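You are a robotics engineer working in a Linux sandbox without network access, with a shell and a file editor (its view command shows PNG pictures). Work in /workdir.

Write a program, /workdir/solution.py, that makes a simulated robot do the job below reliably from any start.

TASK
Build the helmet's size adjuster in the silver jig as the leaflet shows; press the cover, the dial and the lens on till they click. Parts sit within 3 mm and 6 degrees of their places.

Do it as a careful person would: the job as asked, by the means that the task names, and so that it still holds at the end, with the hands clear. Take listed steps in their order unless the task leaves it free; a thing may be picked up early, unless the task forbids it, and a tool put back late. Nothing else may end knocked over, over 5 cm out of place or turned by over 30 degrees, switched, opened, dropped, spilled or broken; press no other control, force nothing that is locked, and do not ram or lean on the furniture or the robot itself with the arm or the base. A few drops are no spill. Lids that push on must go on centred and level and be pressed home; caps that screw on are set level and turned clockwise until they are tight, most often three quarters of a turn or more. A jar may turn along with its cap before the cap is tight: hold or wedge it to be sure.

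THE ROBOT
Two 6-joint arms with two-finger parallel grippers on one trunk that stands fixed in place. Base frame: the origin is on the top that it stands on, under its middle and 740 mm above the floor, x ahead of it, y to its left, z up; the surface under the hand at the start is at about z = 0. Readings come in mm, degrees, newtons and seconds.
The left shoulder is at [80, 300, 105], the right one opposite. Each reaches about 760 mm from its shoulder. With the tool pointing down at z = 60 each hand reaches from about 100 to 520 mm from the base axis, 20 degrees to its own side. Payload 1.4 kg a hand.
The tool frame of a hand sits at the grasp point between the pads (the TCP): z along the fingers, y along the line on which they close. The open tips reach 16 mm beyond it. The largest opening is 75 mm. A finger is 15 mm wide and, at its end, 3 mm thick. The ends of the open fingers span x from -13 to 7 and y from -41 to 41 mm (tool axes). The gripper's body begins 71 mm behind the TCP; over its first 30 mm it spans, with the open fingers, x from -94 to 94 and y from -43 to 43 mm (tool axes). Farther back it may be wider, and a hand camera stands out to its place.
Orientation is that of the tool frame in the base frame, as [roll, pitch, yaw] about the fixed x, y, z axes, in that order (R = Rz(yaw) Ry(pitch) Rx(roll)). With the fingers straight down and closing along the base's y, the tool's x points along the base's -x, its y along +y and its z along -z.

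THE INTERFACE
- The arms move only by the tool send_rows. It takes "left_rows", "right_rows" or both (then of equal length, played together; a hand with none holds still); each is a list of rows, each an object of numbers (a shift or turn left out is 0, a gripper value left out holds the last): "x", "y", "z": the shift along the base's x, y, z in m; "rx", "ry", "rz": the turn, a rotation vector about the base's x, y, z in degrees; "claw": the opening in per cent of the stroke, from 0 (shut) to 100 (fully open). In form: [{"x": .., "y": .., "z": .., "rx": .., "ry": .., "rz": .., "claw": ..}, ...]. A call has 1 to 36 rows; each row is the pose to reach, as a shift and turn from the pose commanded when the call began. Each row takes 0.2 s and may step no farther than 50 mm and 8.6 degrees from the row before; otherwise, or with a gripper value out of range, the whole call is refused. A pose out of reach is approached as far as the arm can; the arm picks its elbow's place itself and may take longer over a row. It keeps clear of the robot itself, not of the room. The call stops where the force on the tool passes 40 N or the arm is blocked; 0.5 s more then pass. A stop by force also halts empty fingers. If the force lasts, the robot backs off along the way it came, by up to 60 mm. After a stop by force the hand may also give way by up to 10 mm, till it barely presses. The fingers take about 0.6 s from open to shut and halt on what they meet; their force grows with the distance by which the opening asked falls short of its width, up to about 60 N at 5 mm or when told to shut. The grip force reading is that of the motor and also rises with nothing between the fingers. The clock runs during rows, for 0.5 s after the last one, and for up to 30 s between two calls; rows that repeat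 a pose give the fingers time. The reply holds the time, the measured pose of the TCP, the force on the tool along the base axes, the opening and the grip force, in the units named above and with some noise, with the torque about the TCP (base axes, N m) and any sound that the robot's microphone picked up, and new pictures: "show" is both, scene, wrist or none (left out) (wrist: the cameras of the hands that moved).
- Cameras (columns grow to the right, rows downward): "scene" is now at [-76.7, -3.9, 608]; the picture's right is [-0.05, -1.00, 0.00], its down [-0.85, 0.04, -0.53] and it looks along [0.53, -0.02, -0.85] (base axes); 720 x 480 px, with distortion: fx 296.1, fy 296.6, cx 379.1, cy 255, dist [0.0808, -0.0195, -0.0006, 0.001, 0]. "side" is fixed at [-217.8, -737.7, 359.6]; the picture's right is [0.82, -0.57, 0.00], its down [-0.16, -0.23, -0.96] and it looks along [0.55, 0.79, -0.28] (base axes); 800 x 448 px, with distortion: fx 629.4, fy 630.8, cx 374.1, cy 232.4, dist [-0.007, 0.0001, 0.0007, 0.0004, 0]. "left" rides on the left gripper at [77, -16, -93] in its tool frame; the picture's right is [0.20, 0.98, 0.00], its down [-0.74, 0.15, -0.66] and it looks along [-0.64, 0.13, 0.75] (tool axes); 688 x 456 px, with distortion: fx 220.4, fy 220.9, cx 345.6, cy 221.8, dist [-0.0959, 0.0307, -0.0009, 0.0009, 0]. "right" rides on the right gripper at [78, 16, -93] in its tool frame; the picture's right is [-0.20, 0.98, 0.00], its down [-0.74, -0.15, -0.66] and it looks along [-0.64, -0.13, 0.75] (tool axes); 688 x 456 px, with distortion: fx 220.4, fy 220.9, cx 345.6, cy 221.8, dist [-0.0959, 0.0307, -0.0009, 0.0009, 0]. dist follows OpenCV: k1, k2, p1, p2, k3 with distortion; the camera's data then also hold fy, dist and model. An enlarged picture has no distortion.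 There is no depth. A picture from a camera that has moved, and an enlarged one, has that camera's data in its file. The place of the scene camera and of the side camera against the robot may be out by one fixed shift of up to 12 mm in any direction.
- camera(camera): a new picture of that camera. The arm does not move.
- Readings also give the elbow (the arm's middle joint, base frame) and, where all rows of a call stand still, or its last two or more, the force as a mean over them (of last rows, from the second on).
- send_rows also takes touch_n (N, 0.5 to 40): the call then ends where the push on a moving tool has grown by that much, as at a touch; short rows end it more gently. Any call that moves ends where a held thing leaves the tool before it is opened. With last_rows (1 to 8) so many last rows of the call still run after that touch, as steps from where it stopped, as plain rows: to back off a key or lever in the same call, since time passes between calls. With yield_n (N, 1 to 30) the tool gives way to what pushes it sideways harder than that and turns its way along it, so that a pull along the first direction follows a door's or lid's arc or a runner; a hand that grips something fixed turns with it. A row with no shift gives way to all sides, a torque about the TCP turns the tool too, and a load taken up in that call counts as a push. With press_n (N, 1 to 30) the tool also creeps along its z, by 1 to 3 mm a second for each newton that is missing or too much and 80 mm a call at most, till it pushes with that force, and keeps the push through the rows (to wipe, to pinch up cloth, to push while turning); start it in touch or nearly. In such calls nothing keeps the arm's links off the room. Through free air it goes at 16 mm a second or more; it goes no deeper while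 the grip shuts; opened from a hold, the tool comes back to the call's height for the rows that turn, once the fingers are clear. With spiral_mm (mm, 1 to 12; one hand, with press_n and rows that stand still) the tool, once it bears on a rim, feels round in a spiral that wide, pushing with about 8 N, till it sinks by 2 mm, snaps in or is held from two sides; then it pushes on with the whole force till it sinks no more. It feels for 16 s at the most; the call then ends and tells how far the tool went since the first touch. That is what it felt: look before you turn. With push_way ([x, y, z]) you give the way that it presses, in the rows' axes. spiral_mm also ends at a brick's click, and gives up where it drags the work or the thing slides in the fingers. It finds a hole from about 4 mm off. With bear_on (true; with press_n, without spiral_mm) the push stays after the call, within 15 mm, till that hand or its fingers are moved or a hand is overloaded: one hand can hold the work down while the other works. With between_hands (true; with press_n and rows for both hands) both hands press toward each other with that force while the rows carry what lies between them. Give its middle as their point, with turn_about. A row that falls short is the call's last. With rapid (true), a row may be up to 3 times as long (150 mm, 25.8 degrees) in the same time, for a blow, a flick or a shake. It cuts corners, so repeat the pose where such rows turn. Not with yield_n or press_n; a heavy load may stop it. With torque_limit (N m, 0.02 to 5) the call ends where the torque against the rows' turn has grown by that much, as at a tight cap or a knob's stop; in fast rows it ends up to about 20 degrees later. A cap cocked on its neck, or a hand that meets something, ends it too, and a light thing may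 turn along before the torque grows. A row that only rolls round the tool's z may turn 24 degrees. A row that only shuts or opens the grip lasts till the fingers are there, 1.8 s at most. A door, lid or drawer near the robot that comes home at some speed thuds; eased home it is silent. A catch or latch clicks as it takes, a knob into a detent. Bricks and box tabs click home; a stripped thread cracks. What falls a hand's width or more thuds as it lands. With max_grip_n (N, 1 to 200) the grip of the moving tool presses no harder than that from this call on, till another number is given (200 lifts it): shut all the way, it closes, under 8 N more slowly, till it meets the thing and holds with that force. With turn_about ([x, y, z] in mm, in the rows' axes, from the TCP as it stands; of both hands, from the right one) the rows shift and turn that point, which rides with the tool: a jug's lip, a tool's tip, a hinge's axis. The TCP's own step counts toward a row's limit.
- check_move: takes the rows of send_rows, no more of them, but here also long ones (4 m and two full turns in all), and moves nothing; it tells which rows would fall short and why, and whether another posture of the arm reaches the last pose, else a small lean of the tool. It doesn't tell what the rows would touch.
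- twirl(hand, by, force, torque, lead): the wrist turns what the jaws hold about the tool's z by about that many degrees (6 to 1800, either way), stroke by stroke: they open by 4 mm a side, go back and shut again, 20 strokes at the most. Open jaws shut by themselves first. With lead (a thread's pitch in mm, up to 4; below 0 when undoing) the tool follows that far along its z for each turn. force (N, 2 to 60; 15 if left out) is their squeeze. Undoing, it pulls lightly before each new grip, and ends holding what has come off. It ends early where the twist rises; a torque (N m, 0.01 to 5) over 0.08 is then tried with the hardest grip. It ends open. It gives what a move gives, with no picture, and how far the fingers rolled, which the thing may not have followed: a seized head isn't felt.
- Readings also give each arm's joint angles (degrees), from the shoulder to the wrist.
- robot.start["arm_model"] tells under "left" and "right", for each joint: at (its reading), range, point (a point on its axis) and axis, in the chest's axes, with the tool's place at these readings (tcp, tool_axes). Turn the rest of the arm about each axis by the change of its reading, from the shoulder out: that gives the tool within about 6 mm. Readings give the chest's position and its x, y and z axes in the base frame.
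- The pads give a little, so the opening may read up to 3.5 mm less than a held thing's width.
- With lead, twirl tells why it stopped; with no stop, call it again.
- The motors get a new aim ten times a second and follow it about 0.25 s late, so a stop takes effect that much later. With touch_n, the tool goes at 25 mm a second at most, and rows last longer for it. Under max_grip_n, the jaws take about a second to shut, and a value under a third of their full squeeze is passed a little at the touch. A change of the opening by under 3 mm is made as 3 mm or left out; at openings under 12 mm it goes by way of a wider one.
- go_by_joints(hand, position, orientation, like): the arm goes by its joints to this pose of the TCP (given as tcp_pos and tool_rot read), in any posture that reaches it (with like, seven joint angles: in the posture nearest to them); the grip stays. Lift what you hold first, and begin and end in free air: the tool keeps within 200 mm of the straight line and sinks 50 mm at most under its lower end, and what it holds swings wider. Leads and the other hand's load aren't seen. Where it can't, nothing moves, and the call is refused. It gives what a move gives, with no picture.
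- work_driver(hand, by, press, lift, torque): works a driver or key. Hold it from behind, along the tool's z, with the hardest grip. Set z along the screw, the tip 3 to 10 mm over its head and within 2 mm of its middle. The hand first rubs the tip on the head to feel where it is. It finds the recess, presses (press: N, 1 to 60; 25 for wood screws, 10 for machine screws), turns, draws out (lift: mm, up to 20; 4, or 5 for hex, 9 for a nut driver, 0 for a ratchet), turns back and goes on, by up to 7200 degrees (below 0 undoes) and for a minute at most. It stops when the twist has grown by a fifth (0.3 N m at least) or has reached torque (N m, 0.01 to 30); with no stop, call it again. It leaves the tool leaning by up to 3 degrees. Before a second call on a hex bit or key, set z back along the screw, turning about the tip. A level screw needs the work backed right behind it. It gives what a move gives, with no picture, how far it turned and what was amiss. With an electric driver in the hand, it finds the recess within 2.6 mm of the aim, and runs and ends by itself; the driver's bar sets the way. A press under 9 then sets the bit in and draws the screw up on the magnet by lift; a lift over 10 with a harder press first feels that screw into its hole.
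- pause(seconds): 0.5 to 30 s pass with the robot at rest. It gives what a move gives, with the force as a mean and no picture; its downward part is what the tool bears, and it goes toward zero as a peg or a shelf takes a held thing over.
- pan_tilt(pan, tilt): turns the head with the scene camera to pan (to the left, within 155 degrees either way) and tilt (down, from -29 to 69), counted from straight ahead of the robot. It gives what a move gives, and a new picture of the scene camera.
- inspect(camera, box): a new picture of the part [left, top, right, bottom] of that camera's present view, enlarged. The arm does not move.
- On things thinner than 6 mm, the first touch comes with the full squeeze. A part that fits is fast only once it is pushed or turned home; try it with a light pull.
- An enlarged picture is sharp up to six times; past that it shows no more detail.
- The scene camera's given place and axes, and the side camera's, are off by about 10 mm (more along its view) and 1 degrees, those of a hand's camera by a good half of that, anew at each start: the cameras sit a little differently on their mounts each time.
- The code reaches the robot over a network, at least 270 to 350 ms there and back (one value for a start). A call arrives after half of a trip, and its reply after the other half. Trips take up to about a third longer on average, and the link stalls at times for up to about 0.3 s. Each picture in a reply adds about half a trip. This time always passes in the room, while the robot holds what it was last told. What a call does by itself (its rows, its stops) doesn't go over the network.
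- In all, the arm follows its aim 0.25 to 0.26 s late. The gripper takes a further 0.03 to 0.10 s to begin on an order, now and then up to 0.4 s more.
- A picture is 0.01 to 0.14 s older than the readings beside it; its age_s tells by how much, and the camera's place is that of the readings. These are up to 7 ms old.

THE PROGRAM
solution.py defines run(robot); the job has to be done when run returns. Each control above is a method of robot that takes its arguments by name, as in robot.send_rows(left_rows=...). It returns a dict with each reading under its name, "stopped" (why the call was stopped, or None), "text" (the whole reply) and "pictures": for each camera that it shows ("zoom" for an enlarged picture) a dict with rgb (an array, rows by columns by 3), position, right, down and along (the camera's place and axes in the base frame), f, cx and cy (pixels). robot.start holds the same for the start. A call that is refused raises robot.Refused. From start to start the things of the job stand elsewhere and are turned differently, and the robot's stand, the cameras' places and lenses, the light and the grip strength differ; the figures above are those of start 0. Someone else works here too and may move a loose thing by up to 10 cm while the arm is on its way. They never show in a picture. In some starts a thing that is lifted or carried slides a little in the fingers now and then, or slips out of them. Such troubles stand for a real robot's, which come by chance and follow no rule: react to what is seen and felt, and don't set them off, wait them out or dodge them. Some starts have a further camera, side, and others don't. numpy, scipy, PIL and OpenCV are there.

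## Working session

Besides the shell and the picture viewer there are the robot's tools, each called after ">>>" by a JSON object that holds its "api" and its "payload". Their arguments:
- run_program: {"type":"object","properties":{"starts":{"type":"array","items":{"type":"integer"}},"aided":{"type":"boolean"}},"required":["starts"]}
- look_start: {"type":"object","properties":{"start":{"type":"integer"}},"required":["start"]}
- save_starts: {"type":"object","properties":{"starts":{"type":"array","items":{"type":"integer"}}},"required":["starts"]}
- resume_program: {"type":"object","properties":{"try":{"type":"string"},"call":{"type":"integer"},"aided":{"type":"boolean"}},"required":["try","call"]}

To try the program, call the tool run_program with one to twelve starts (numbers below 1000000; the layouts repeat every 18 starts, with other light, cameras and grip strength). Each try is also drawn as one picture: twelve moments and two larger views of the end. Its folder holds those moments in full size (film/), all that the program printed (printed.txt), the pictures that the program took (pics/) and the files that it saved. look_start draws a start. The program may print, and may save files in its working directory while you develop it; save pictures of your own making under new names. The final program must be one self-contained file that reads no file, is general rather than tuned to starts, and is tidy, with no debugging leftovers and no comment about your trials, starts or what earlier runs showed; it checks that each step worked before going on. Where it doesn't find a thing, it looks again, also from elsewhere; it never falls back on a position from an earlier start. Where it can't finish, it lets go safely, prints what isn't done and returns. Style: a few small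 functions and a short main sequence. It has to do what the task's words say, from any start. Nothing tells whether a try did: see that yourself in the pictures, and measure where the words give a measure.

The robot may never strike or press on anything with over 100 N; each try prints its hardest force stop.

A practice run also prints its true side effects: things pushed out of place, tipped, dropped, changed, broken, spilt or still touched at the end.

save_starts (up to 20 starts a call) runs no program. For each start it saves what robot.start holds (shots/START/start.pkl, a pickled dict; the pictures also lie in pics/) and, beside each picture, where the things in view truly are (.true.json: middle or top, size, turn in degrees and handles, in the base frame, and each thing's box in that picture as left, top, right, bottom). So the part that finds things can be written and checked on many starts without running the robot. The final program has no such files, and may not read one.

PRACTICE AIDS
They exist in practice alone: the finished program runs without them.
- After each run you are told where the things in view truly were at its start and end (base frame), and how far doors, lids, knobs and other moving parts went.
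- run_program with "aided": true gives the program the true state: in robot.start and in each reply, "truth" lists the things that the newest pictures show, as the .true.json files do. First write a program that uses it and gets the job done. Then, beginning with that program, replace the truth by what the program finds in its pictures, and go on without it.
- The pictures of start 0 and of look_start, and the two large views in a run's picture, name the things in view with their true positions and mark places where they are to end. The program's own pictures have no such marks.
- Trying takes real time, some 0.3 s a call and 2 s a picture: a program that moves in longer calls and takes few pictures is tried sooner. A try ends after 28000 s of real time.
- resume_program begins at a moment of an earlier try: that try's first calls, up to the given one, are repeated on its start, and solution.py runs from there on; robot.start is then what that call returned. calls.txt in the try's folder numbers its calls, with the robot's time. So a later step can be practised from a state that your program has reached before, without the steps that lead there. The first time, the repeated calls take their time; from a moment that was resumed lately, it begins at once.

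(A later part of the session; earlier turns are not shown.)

```bash
cd /workdir && ls && ls src && wc -l src/* && cat src/a_geom.py src/b_vision.py
```

```text
an1.py
c1.py
c2.py
c3.py
c4.py
c5.py
c6.py
c7.py
c8.py
crop.py
devv.py
exp1.py
exp2.py
exp3.py
exp4.py
exp5.py
exp6.py
gb.py
jig2.pkl
jig3.pkl
jigposes.pkl
mont.py
ov.py
pics
rect.py
runs
shots
show.py
shp0.py
solution.py
src
start0
v
a_geom.py
b_vision.py
c_shapes.py
d_arm.py
dev0.py
devlog.py
kin0.py
   79 src/a_geom.py
  239 src/b_vision.py
  124 src/c_shapes.py
  162 src/d_arm.py
   45 src/dev0.py
   32 src/devlog.py
   51 src/kin0.py
  732 total
import itertools
import math

import cv2
import numpy as np
from scipy.spatial import ConvexHull
from scipy.spatial.transform import Rotation


# ---------------------------------------------------------------- poses (4 x 4, mm and degrees)

def rot(axis, degrees):
    axis = np.eye(3)["xyz".index(axis)] if isinstance(axis, str) else np.asarray(axis, float)
    return cv2.Rodrigues(axis * math.radians(degrees))[0]


def rotvec(R):
    return Rotation.from_matrix(R).as_rotvec(degrees=True)


def pose(R=None, p=(0, 0, 0)):
    T = np.eye(4)
    if R is not None:
        T[:3, :3] = R
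    T[:3, 3] = p
    return T


def inv(T):
    return pose(T[:3, :3].T, -T[:3, :3].T @ T[:3, 3])


def apply(T, points):
    return np.asarray(points, float) @ T[:3, :3].T + T[:3, 3]


def moved(T, step):
    """T shifted by step[:3] and turned about its own origin by step[3:], both along the outer axes."""
    step = np.r_[step, 0, 0, 0][:6]
    return pose(rot(step[3:], 1) @ T[:3, :3], T[:3, 3] + step[:3])


def gap(A, B):
    """The step that moves A to B."""
    return np.r_[B[:3, 3] - A[:3, 3], rotvec(B[:3, :3] @ A[:3, :3].T)]


def norm(v):
    return float(np.linalg.norm(v))


def unit(v):
    return v / np.maximum(np.linalg.norm(v, axis=-1, keepdims=True), 1e-9)


def yaw_of(T):
    return math.degrees(math.atan2(T[1, 0], T[0, 0]))


def tilt_of(T):
    return math.degrees(math.acos(np.clip(T[2, 2], -1, 1)))


def upright(p, yaw=0.0):
    return pose(rot("z", yaw), p)


def raised(T, height):
    return moved(T, (0, 0, height))


def spaced(limit, step):
    """Values from -limit to limit, at most step apart."""
    return np.linspace(-limit, limit, 2 * math.ceil(limit / step) + 1)


def around(points, margin):
    """The points, each moved by margin both ways along each axis."""
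    return (np.reshape(points, (-1, 1, 3)) + margin * np.r_[np.eye(3), -np.eye(3)]).reshape(-1, 3)


# ---------------------------------------------------------------- shapes and their fit to pictures

class Shape:
    """The sharp edges of a thing, and the convex solids that it is made of."""

    def __init__(self, spacing=1.0):
        self.spacing = spacing
        self.points, self.tangents = np.zeros((0, 3)), np.zeros((0, 3))
        self.limbs, self.solids = [], []

    def add(self, points, tangents):
        self.points = np.vstack([self.points, points])
        self.tangents = np.vstack([self.tangents, np.broadcast_to(tangents, points.shape)])

    def line(self, *corners):
        for a, b in zip(np.array(corners[:-1], float), np.array(corners[1:], float)):
            n = max(1, int(norm(b - a) / self.spacing + 0.37))
            self.add(a + np.outer((np.arange(n) + 1) / (n + 1), b - a), unit(b - a))

    def loop(self, corners):
        self.line(*corners, corners[0])

    def circle(self, r, z, x=0.0, y=0.0):
        a = np.linspace(0, 2 * np.pi, 8 * int(r / self.spacing + 1.37), endpoint=False)
        self.add(np.c_[x + r * np.cos(a), y + r * np.sin(a), z + 0 * a], np.c_[-np.sin(a), np.cos(a), 0 * a])

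    def solid(self, corners):
        corners = np.array(corners, float)
        faces = np.unique(ConvexHull(corners).equations.round(5), axis=0)
        self.solids.append((faces[:, :3], -faces[:, 3], corners))

    def stack(self, *loops, edges=True):
        """A convex solid through level outlines, given from the bottom up."""
        self.solid(np.vstack(loops))
        if edges:
            for corners in loops:
                self.loop(corners)
            for column in zip(*loops):
                self.line(*column)

    def drum(self, r, bottom, top, x=0.0, y=0.0, limb=True):
        """An upright cylinder; its outline depends on the viewpoint."""
        a = np.linspace(0, 2 * np.pi, 20, endpoint=False)
        self.solid(np.vstack([np.c_[x + r * np.cos(a), y + r * np.sin(a), z + 0 * a] for z in (bottom, top)]))
        if limb:
            self.limbs.append((x, y, r, bottom, top))

    def pin(self, r, bottom, top, x=0.0, chamfer=1.25):
        self.drum(r, bottom, top - chamfer, x)
        self.circle(r, top - chamfer, x)
        self.circle(r - chamfer, top, x)

    def bored_top(self, r, bore, z, chamfer):
        """The edges of a ring-shaped top face with both rims chamfered."""
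        for radius, level in (r, z - chamfer), (r - chamfer, z), (bore + chamfer, z), (bore, z - chamfer):
            self.circle(radius, level)

    def outline(self, eye):
        """Points and tangents of all edges, for an eye given in the shape's own frame."""
        points, tangents = [self.points], [self.tangents]
        for x, y, r, bottom, top in self.limbs:
            spread = math.acos(min(1.0, r / math.hypot(eye[0] - x, eye[1] - y)))
            z = np.linspace(bottom, top, int((top - bottom) / self.spacing + 2.37))[1:-1]
            for a in math.atan2(eye[1] - y, eye[0] - x) + np.array([-spread, spread]):
                points.append(np.c_[x + r * math.cos(a) + 0 * z, y + r * math.sin(a) + 0 * z, z])
                tangents.append(np.tile([0.0, 0.0, 1.0], (len(z), 1)))
        return np.vstack(points), np.vstack(tangents)

    def hides(self, points, eye, grow):
        hidden = np.zeros(len(points), bool)
        for normals, offsets, _ in self.solids:
            along = (eye - points) @ normals.T
            t = (offsets + grow - points @ normals.T) / np.where(np.abs(along) < 1e-9, 1e-9, along)
            enter = np.where(along < -1e-9, t, 0).max(axis=1)
            hidden |= np.maximum(enter, 0) < np.where(along > -1e-9, t, 1).min(axis=1)
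        return hidden

    def distance(self, points):
        """About how far points lie outside the shape (below 0 inside)."""
        return np.min([(points @ normals.T - offsets).max(axis=-1) for normals, offsets, _ in self.solids], axis=0)

    def join(self, other, T):
        """Take in another shape, which stands upright at T."""
        self.add(apply(T, other.points), other.tangents @ T[:3, :3].T)
        self.limbs += [(*apply(T, (x, y, 0))[:2], r, bottom + T[2, 3], top + T[2, 3])
                       for x, y, r, bottom, top in other.limbs]
        for _, _, corners in other.solids:
            self.solid(apply(T, corners))
        return self

    def corners(self):
        return np.vstack([corners for _, _, corners in self.solids])


def rect(x0, x1, y0, y1, z, inset=0.0):
    (x0, x1), (y0, y1) = sorted((x0, x1)), sorted((y0, y1))
    return [(x0 + inset, y0 + inset, z), (x1 - inset, y0 + inset, z),
            (x1 - inset, y1 - inset, z), (x0 + inset, y1 - inset, z)]


class View:
    """An undistorted picture, its camera's pose, and the (shape, pose, margin) of what may hide things in it."""

    def __init__(self, picture, T, screens=()):
        self.rgb, self.T, self.screens = picture["rgb"], T, list(screens)
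        self.f, self.centre = picture["f"], np.array([picture["cx"], picture["cy"]])
        mix = np.array([[1 / 3, 1, 0.5], [1 / 3, -1, 0.5], [1 / 3, 0, -1]], np.float32)
        self.image = cv2.GaussianBlur(self.rgb.astype(np.float32) @ mix, (0, 0), 0.8)
        self.size = np.array(self.rgb.shape[1::-1])
        self.grain = float(np.median(np.linalg.norm(self.image[::4, 2::4] - self.image[::4, :-2:4], axis=2))) / 2

    def project(self, points):
        c = apply(inv(self.T), points)
        return c[:, :2] / np.maximum(c[:, 2:], 1.0) * self.f + self.centre, c

    def rays(self, pixels):
        flat = (np.atleast_2d(pixels) - self.centre) / self.f
        return unit(np.c_[flat, np.ones(len(flat))] @ self.T[:3, :3].T)

    def on_level(self, pixels, z):
        rays = self.rays(pixels)
        return self.T[:3, 3] + rays * np.abs((z - self.T[2, 3]) / (rays[:, 2:] + 1e-9))

    def contains(self, pixels, border=3):
        return ((pixels >= border) & (pixels < self.size - border)).all(axis=1)

    def visible(self, shape, T):
        """The edge points and tangents of a shape that show in the picture, in the shape's frame."""
        eye = self.T[:3, 3]
        points, tangents = shape.outline(apply(inv(T), eye))
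        keep = np.flatnonzero(self.contains(self.project(apply(T, points))[0]))
        for other, place, grow in [(shape, T, -0.08)] + self.screens:
            to_other = inv(place)
            keep = keep[~other.hides(apply(to_other @ T, points[keep]), apply(to_other, eye), grow)]
        return points[keep], tangents[keep]

    def edge_frames(self, points, tangents):
        """Pixels and unit normals of edge points, and the pixels that each moves across its edge per mm."""
        pixels, c = self.project(points)
        along = unit(self.project(points + 0.1 * tangents)[0] - pixels)
        normals = np.c_[-along[:, 1], along[:, 0]]
        slope = np.c_[normals, -(normals * c[:, :2]).sum(axis=1) / c[:, 2]] * self.f / c[:, 2:]
        return pixels, normals, slope @ self.T[:3, :3].T

    def edges_across(self, pixels, normals, reach):
        """Offsets and strengths (0 to 1) of the picture's edges along each normal."""
        steps = np.arange(-reach - 2, reach + 3, dtype=np.float32)
        along = np.c_[normals[:, 1], -normals[:, 0]]
        profile = 0
        for side in (-1.5, 0, 1.5):
            at = ((pixels + side * along)[:, None] + steps[:, None] * normals[:, None]).astype(np.float32)
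            profile = profile + cv2.remap(self.image, at[..., 0], at[..., 1], cv2.INTER_LINEAR,
                                          borderMode=cv2.BORDER_REPLICATE) / 3
        slope = np.linalg.norm(profile[:, 2:] - profile[:, :-2], axis=2) / 2
        before, g, after = slope[:, :-2], slope[:, 1:-1], slope[:, 2:]
        offsets = steps[2:-2] + np.clip(0.5 * (before - after) / np.minimum(before + after - 2 * g, -1e-6), -0.5, 0.5)
        strength = g ** 2 / (g ** 2 + (0.6 + 2 * self.grain) ** 2)
        rival = cv2.dilate(g, np.ones((1, 11), np.uint8))
        return offsets, strength * np.sqrt(g / (rival + 1e-6)) * ((g >= before) & (g > after))

    def match(self, points, tangents, spread):
        """For each edge point: how far the picture's edge lies from it, how sure that is, and its slope."""
        pixels, normals, slope = self.edge_frames(points, tangents)
        offsets, strength = self.edges_across(pixels, normals, int(2.5 * spread + 2))
        likely = strength * np.exp(-0.5 * (offsets / spread) ** 2)
        total = likely.sum(axis=1)
        return (likely * offsets).sum(axis=1) / (total + 1e-9), total / (total + 0.3), slope, likely.max(axis=1)

    def slide(self, shape, T, reach):
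        """T shifted level, by up to about reach mm, to where most of its edges show; and how well they show."""
        points, tangents = self.visible(shape, T)
        if len(points) < 10:
            return T, 0.0
        pixels, normals, _ = self.edge_frames(apply(T, points), tangents @ T[:3, :3].T)
        middle = apply(T, points.mean(axis=0))
        pixel, c = self.project(middle[None])
        r = int(reach * self.f / c[0, 2] / 2) + 1
        maps = np.pad(self.edge_maps(), ((0, 0), (r, r), (r, r)))
        kinds = np.round(np.arctan2(normals[:, 1], normals[:, 0]) / np.pi * len(maps)).astype(int) % len(maps)
        votes = sum(maps[k, v:v + 2 * r + 1, u:u + 2 * r + 1] for k, (u, v) in zip(kinds, (pixels / 2).astype(int)))
        v, u = np.unravel_index(votes.argmax(), votes.shape)
        shift = self.on_level(pixel + [2 * (u - r), 2 * (v - r)], middle[2])[0] - middle
        return moved(T, shift), votes.max() / len(points)

    def edge_maps(self):
        if not hasattr(self, "maps"):
            self.maps = edge_maps(cv2.resize(self.image, None, fx=0.5, fy=0.5, interpolation=cv2.INTER_AREA),
                                  1.0 + 2 * self.grain)
        return self.maps


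def edge_maps(image, faint, kinds=12):
    """For each direction, how clearly an edge with that normal passes near each pixel (about 0 to 1)."""
    gx, gy = cv2.Sobel(image, -1, 1, 0, scale=1 / 8), cv2.Sobel(image, -1, 0, 1, scale=1 / 8)
    xx, yy, xy = (gx * gx).sum(axis=2), (gy * gy).sum(axis=2), (gx * gy).sum(axis=2)
    power, angle = xx + yy, 0.5 * np.arctan2(2 * xy, xx - yy)
    strength = power / (power + faint ** 2 + 0.7 * cv2.blur(power, (7, 7)))
    maps = [cv2.dilate(strength * np.cos(angle - k * np.pi / kinds) ** 12, np.ones((2, 2), np.uint8))
            for k in range(kinds)]
    return np.array([m - 0.6 * cv2.blur(m, (15, 15)) for m in (cv2.GaussianBlur(m, (0, 0), 0.7) for m in maps)])


def fit(shape, views, T, doubt, spreads=(6, 4, 3, 2, 1.5, 1, 1), prior=None):
    """Fit a pose to the edges in the views. doubt: how far (mm, degrees) it may be from the prior, along and about
    its own axes. Returns the pose and the share of the visible edges that the pictures confirm."""
    prior = T if prior is None else prior
    axes = np.kron(np.eye(2), prior[:3, :3])
    stiffness = axes @ np.diag(1 / np.square(doubt, dtype=float)) @ axes.T
    share = 0.0
    for k, spread in enumerate(spreads):
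        if k % 3 == 0:
            seen = [(view,) + view.visible(shape, T) for view in views]
            seen = [item for item in seen if len(item[1]) > 5]
            if not seen:
                return T, 0.0
        for _ in range(3):
            H, b, support = stiffness.copy(), stiffness @ gap(T, prior), []
            for view, points, tangents in seen:
                arms = points @ T[:3, :3].T
                offsets, weights, slope, best = view.match(arms + T[:3, 3], tangents @ T[:3, :3].T, spread)
                J = np.c_[slope, np.radians(np.cross(arms, slope))]
                weights = weights * min(1.0, 200 / len(points)) / spread ** 2
                H += J.T @ (J * weights[:, None])
                b += J.T @ (weights * offsets)
                support.append(best)
            T = moved(T, np.linalg.solve(H, b))
            share = float(np.concatenate(support).mean())
    return T, share


def locate(shape, view, T, reach, doubt, turn=0.0):
    """Like fit, but for a thing that may lie up to reach mm and turn degrees away from T."""
    sight = unit(T[:3, 3] - view.T[:3, 3])
    starts = [view.slide(shape, moved(T, np.r_[sight * depth, 0, 0, a]), reach)
              for depth in spaced(3 * doubt[2], 4) for a in spaced(turn, 2)]
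    starts.sort(key=lambda start: -start[1])
    return max((fit(shape, [view], view.slide(shape, S, 2)[0], doubt) for S, _ in starts[:3]), key=lambda f: f[1])
```

```bash
cd /workdir && cat src/c_shapes.py src/d_arm.py
```

```text
# ---------------------------------------------------------------- the things (mm; x along the length, z up)

def jig_shape(pad=(90.0, 127.0), pad_side=14.0, pad_tops=(14.55, 17.15), pin=115.0, pin_top=24.85):
    s = Shape()
    s.stack(rect(-144, 144, -39, 39, 0), rect(-144, 144, -39, 39, 11.9), edges=False)
    for end, top in zip((-1, 1), pad_tops):
        s.stack(*(rect(end * pad[0], end * pad[1], -pad_side, pad_side, z) for z in (12, top)))
        s.pin(2.5, top, pin_top, end * pin)
        for side in (-1, 1):
            s.circle(3.84, 12.1, end * 135, side * 30)
            for x0, x1, y0 in (29, 38.5, 16.5), (38.5, 45, 13):
                block = end * x0, end * x1, side * y0, side * 23
                s.stack(rect(*block, 12), rect(*block, 16.4), rect(*block, 18, inset=1.5))
    return s


def housing_shape(end=38.0, side=16.1, inner=12.67, floor=2.5, wall=10.77, chamfer=1.0, post=26.0):
    s = Shape()
    s.stack(rect(-end, end, -side, side, 0), rect(-end, end, -side, side, floor), edges=False)
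    s.loop(rect(-end, end, -side, side, 0.1))
    s.pin(2.5, floor, post)
    section = [(side, floor), (side, wall - chamfer), (side - chamfer, wall),
               (inner + chamfer, wall), (inner, wall - chamfer), (inner, floor)]
    for k in (-1, 1):
        s.line((k * end, -inner, floor), (k * end, inner, floor))
        ends = [[(x, k * y, z) for y, z in section] for x in (-end, end)]
        s.solid(ends[0] + ends[1])
        for corners in ends + list(zip(*ends))[1:5]:
            s.line(*corners)
    return s


def band_shape(end=75.5, side=11.9, thick=2.5, hole=(-64.7, 3.6), slot=(18.4, 68.6, 8.6),
               block=(-22.9, -3.8, 6.05, 14.1)):
    s = Shape()
    x0, x1, y = slot
    for piece in (-end, x0, -side, side), (x0, x1, -side, -y), (x0, x1, y, side), (x1, end, -side, side):
        s.stack(rect(*piece, 0), rect(*piece, thick), edges=False)
    for z in (0, thick):
        s.loop(rect(-end, end, -side, side, z))
        s.line((x0, y, z), (x0, -y, z), (x1, -y, z), (x1, y, z))
    s.circle(hole[1], thick, hole[0])
    s.stack(*(rect(block[0], block[1], -block[2], block[2], z) for z in (thick, block[3])))
    return s


def cover_shape(end=37.9, side=19.38, under=7.45, top=9.8, hole=6.6, tab=(25.2, 19.0)):
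    s = Shape()
    s.stack(rect(-end, end, -side, side, under), rect(-end, end, -side, side, top))
    s.circle(hole, top)
    for k in (-1, 1):
        s.stack(*(rect(-tab[0], tab[0], k * 16.6, k * tab[1], z) for z in (0, under)))
    return s


def pinion_shape(r=5.85, bore=2.92, top=23.3, chamfer=0.5):
    s = Shape(0.5)
    s.drum(6.8, 0, 6.5, limb=False)
    s.drum(r, 8, top - chamfer - 0.1)
    s.bored_top(r, bore, top, chamfer)
    return s


def ring_shape(root=10.83, tip=12.4, bore=6.35, top=7.0, chamfer=0.5, foot=0.55):
    s = Shape(0.5)
    s.drum(11.4, 1.5, top - 1.5, limb=False)
    a, r = np.radians(np.arange(0, 360, 9)), np.tile([root, tip], 20)
    for z in foot, top - chamfer:
        s.loop(list(np.c_[r * np.cos(a), r * np.sin(a), z + 0 * a]))
    s.circle(bore + chamfer, top)
    s.circle(bore, top - chamfer)
    return s


def spacer_shape(r=9.5, bore=6.35, top=5.0, chamfer=0.5, foot=0.5):
    s = Shape(0.5)
    s.drum(r, foot, top - chamfer - 0.1)
    s.circle(r, foot)
    s.bored_top(r, bore, top, chamfer)
    return s


def dial_shape(r=17.22, recess=10.98, top=19.0, chamfer=0.6):
    s = Shape(0.7)
    s.drum(17.7, 0, 12, limb=False)
    s.drum(r, 13, top - chamfer - 0.1)
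    s.bored_top(r, recess, top, chamfer)
    return s


def board_shape(r=10.39, cell=6.05, top=9.3, lamp=(2.54, 10.8), foot=0.1):
    s = Shape(0.5)
    s.drum(r, foot, top)
    s.drum(lamp[0], top, lamp[1], limb=False)
    for z in foot, cell, top:
        s.circle(r, z)
    s.circle(*lamp)
    return s


def lens_shape(r=14.5, wall=7.8, crown=(13.45, 10.25), foot=0.55):
    s = Shape(0.7)
    s.drum(r, foot, wall)
    s.drum(crown[0] - 3, wall, 11.0, limb=False)
    for radius, z in (r, foot), (r, wall), crown:
        s.circle(radius, z)
    return s


def finger_shape(opening):
    """Both fingers in the tool frame, with those edges that the hand's camera sees against the background."""
    s = Shape()
    for k in (-1, 1):
        outer_tip, kink, heel, tip, back_tip, bend, back, root = (
            (x, k * (opening / 2 + y), z) for x, y, z in
            [(5.6, 2.83, 16.44), (5.57, 7.58, -10.69), (5.58, 25.24, -53.01), (5.79, -0.54, 15.4),
             (-5.21, -0.06, 15.98), (-16.19, -0.07, 4.79), (-49.9, 2.13, -32.32), (6.03, 3.15, -53.06)])
        s.line(heel, kink, outer_tip, tip, back_tip, bend, back)
        waist = [(x, k * (opening / 2 + y), -10) for x in (5.5, -31) for y in (0.9, 7.5)]
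        s.solid(waist + [outer_tip, tip, back_tip, bend, np.add(back_tip, (0, k * 2.8, 0))])
        s.solid(waist + [heel, root, back] + [(-60, k * (opening / 2 + y), -55) for y in (3, 25)])
    return s


# ---------------------------------------------------------------- the arms

FLIP = np.diag([-1.0, 1.0, -1.0])
WRIST_TO_TCP = np.array([44.0, 0.0, 166.3])
UPPER_ARM, FOREARM, FOREARM_BEND = 264.0, 252.2, 13.8
FINGERTIP = np.array([0.0, 0.0, 16.0])


class Trouble(Exception):
    """A step did not work out."""


def downward(yaw=0.0, tilt=0.0):
    """The tool pointing down; tilt leans the fingers away from the hand's camera."""
    return rot("z", yaw) @ rot("y", -tilt) @ FLIP


class Camera:
    def __init__(self, robot, name):
        self.robot, self.name = robot, name
        self.lens = robot.start["pictures"][name]

    @staticmethod
    def pose_of(picture):
        axes = Rotation.from_matrix(np.c_[picture["right"], picture["down"], picture["along"]])
        return pose(axes.as_matrix(), picture["position"])

    def enlarge(self, points):
        """A picture of the part of the view that holds these points, given in the camera's frame."""
        lens, size = self.lens, np.array(self.lens["rgb"].shape[1::-1])
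        flat = np.clip(points[:, :2] / np.maximum(points[:, 2:], 1), -1.6, 1.6)
        K = np.array([[lens["f"], 0, lens["cx"]], [0, lens["fy"], lens["cy"]], [0, 0, 1]])
        pixels = cv2.projectPoints(np.c_[flat, np.ones(len(flat))], np.zeros(3), np.zeros(3), K,
                                   np.array(lens["dist"]))[0][:, 0].clip(0, size)
        extent = size * np.clip((np.ptp(pixels, axis=0) / size).max(), 1 / 6, 1)
        corner = np.clip((pixels.min(axis=0) + pixels.max(axis=0) - extent) / 2, 0, size - extent)
        box = [int(v) for v in np.r_[corner, corner + extent]]
        return self.robot.inspect(camera=self.name, box=box)["pictures"]["zoom"]

    def panorama(self):
        """One sharp picture of the whole bench, pieced together from enlarged ones."""
        f, left, top, width, height = 950.0, -1.02, -0.44, 0.68, 0.48
        whole = {"rgb": np.zeros((int(2 * height * f), int(3 * width * f), 3), np.uint8),
                 "f": f, "cx": -left * f, "cy": -top * f}
        for u, v in itertools.product(left + width * np.array([0, 2, 1]), (top, top + height)):
            tile = self.enlarge(np.array(rect(u - 0.02, u + width + 0.02, v - 0.01, v + height + 0.01, 1)))
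            k = f / tile["f"]
            shift = np.array([[k, 0, whole["cx"] - k * tile["cx"]], [0, k, whole["cy"] - k * tile["cy"]]])
            cv2.warpAffine(tile["rgb"], shift, whole["rgb"].shape[1::-1], whole["rgb"], cv2.INTER_CUBIC,
                           cv2.BORDER_TRANSPARENT)
        return View(whole, self.pose_of(tile))


class Arm:
    """One arm. Its poses are where the hand truly is: the readings, corrected by what its camera has seen."""

    def __init__(self, robot, side):
        self.robot, self.side, self.sign = robot, side, 1 if side == "left" else -1
        self.shoulder = np.array([60.0, 300.0 * self.sign, 105.0])
        self.camera = Camera(robot, side)
        self.reply, self.error = robot.start, np.zeros(6)
        self.mount = inv(self.reading()) @ Camera.pose_of(self.camera.lens)

    def posture(self, T):
        """Swing, radius and height of the wrist, and pitch, lean and roll of the hand, for a tool pose."""
        x, y, z = apply(T, -WRIST_TO_TCP) - self.shoulder
        swing = math.degrees(math.atan2(y, x))
        M = rot("z", -swing) @ T[:3, :3] @ FLIP
        angles = math.atan2(M[0, 2], M[2, 2]), math.asin(np.clip(-M[1, 2], -1, 1)), math.atan2(M[1, 0], M[1, 1])
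        return np.r_[swing, math.hypot(x, y), z, np.degrees(angles)]

    def tool(self, posture):
        swing, radius, height, pitch, lean, roll = posture
        R = rot("z", swing) @ rot("y", pitch) @ rot("x", lean) @ rot("z", roll) @ FLIP
        return pose(R, self.shoulder + rot("z", swing) @ [radius, 0, height] + R @ WRIST_TO_TCP)

    def slack(self, T):
        """How far, in degrees, the joints stay from their limits at a tool pose; below 0 out of reach."""
        swing, radius, height, pitch, lean, roll = self.posture(T) - self.error
        u, v = radius - 20 + 74 * math.sin(math.radians(pitch)), height + 74 * math.cos(math.radians(pitch))
        span = math.hypot(u, v)
        if not 100 < span < UPPER_ARM + FOREARM - 8:
            return -1.0
        shoulder = math.degrees(math.atan2(u, v) - math.acos((UPPER_ARM ** 2 + span ** 2 - FOREARM ** 2)
                                                             / (2 * UPPER_ARM * span)))
        elbow = FOREARM_BEND + math.degrees(math.acos((span ** 2 - UPPER_ARM ** 2 - FOREARM ** 2)
                                                      / (2 * UPPER_ARM * FOREARM)))
        return min(145 - abs(swing), shoulder + 85, 115 - shoulder, elbow - 30, 172 - elbow,
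                   87 - abs(pitch + 180 - shoulder - elbow), 85 - abs(lean), 117 - abs(roll))

    def reading(self):
        angles = self.reply[self.side + "_tool_rot"]
        return pose(Rotation.from_euler("xyz", angles, degrees=True).as_matrix(), self.reply[self.side + "_tcp_pos"])

    def pose(self):
        return self.tool(self.posture(self.reading()) + self.error)

    def opening(self):
        return self.reply[self.side + "_opening"]

    def correct(self, seen, known):
        """Take in that a thing whose pose is known was seen at another pose."""
        self.error = self.posture(known @ inv(seen) @ self.pose()) - self.posture(self.reading())

    def look(self, points, screens=()):
        T = self.pose()
        picture = self.camera.enlarge(apply(inv(T @ self.mount), points))
        return View(picture, T @ self.mount, [(finger_shape(self.opening()), T, 0.7), *screens])

    def calibrate(self):
        """Find how the camera sits on the hand, from a picture of the fingers."""
        fingers = finger_shape(self.opening())
        picture = self.camera.enlarge(apply(inv(self.mount), around([(0, -40, 0), (0, 40, 0)], 25)))
        T, share = locate(fingers, View(picture, self.mount), np.eye(4), 25, (7, 7, 7, 0.6, 0.6, 0.6))
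        if share > 0.7:
            self.mount = inv(T) @ self.mount
        return share > 0.7

    def between(self, A, B, pace=1.0):
        """Tool poses from A to B, a row apart."""
        a, b = self.posture(A), self.posture(B)
        probes = [self.tool(a + (b - a) * k / 8) for k in range(9)]
        steps = np.array([gap(P, Q) for P, Q in zip(probes, probes[1:])]).reshape(-1, 2, 3)
        n = math.ceil(8 * (np.linalg.norm(steps, axis=2) / (36 * pace, 7)).max() + 1e-6)
        return [self.tool(a + (b - a) * k / n) for k in range(1, n + 1)]

    def send(self, steps, opening=None, **options):
        """Play rows, given as steps from the present pose. Returns why they were stopped, if they were."""
        claw = {} if opening is None else {"claw": float(np.clip(opening / 0.755, 0, 100))}
        rows = [dict(zip(("x", "y", "z", "rx", "ry", "rz"), map(float, np.r_[s[:3] / 1000, s[3:]])), **claw)
                for s in steps]
        self.reply = self.robot.send_rows(**{self.side + "_rows": rows}, **options)
        return self.reply["stopped"]

    def follow(self, poses, opening=None, **options):
        aims, start = [self.tool(self.posture(T) - self.error) for T in poses], self.reading()
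        for k in range(0, len(aims), 35):
            chunk = aims[k:k + 35]
            if self.send([gap(start, T) for T in chunk + chunk[-1:]], opening, **options):
                return self.reply["stopped"]
            start = chunk[-1]

    def move(self, T, opening=None, pace=1.0, **options):
        return self.follow(self.between(self.pose(), T, pace), opening, **options)

    def settle(self, T, within=0.5, height=1.0, turn=0.8, tries=10):
        """Go to T and correct till the fingertips are within so many mm of their place."""
        for _ in range(tries):
            now = self.pose()
            miss = np.r_[apply(T, FINGERTIP) - apply(now, FINGERTIP), gap(now, T)[3:]]
            level = norm(miss[3:5]) < 1.0 and abs(miss[5]) < turn
            if level and norm(miss[:2]) < within and abs(miss[2]) < height:
                return True
            if self.move(moved(now, miss[:3]) if level else T, pace=0.4):
                return False
        return False

    def grip(self, opening):
        self.send([np.zeros(6)] * 4, opening)
        return self.opening()
```

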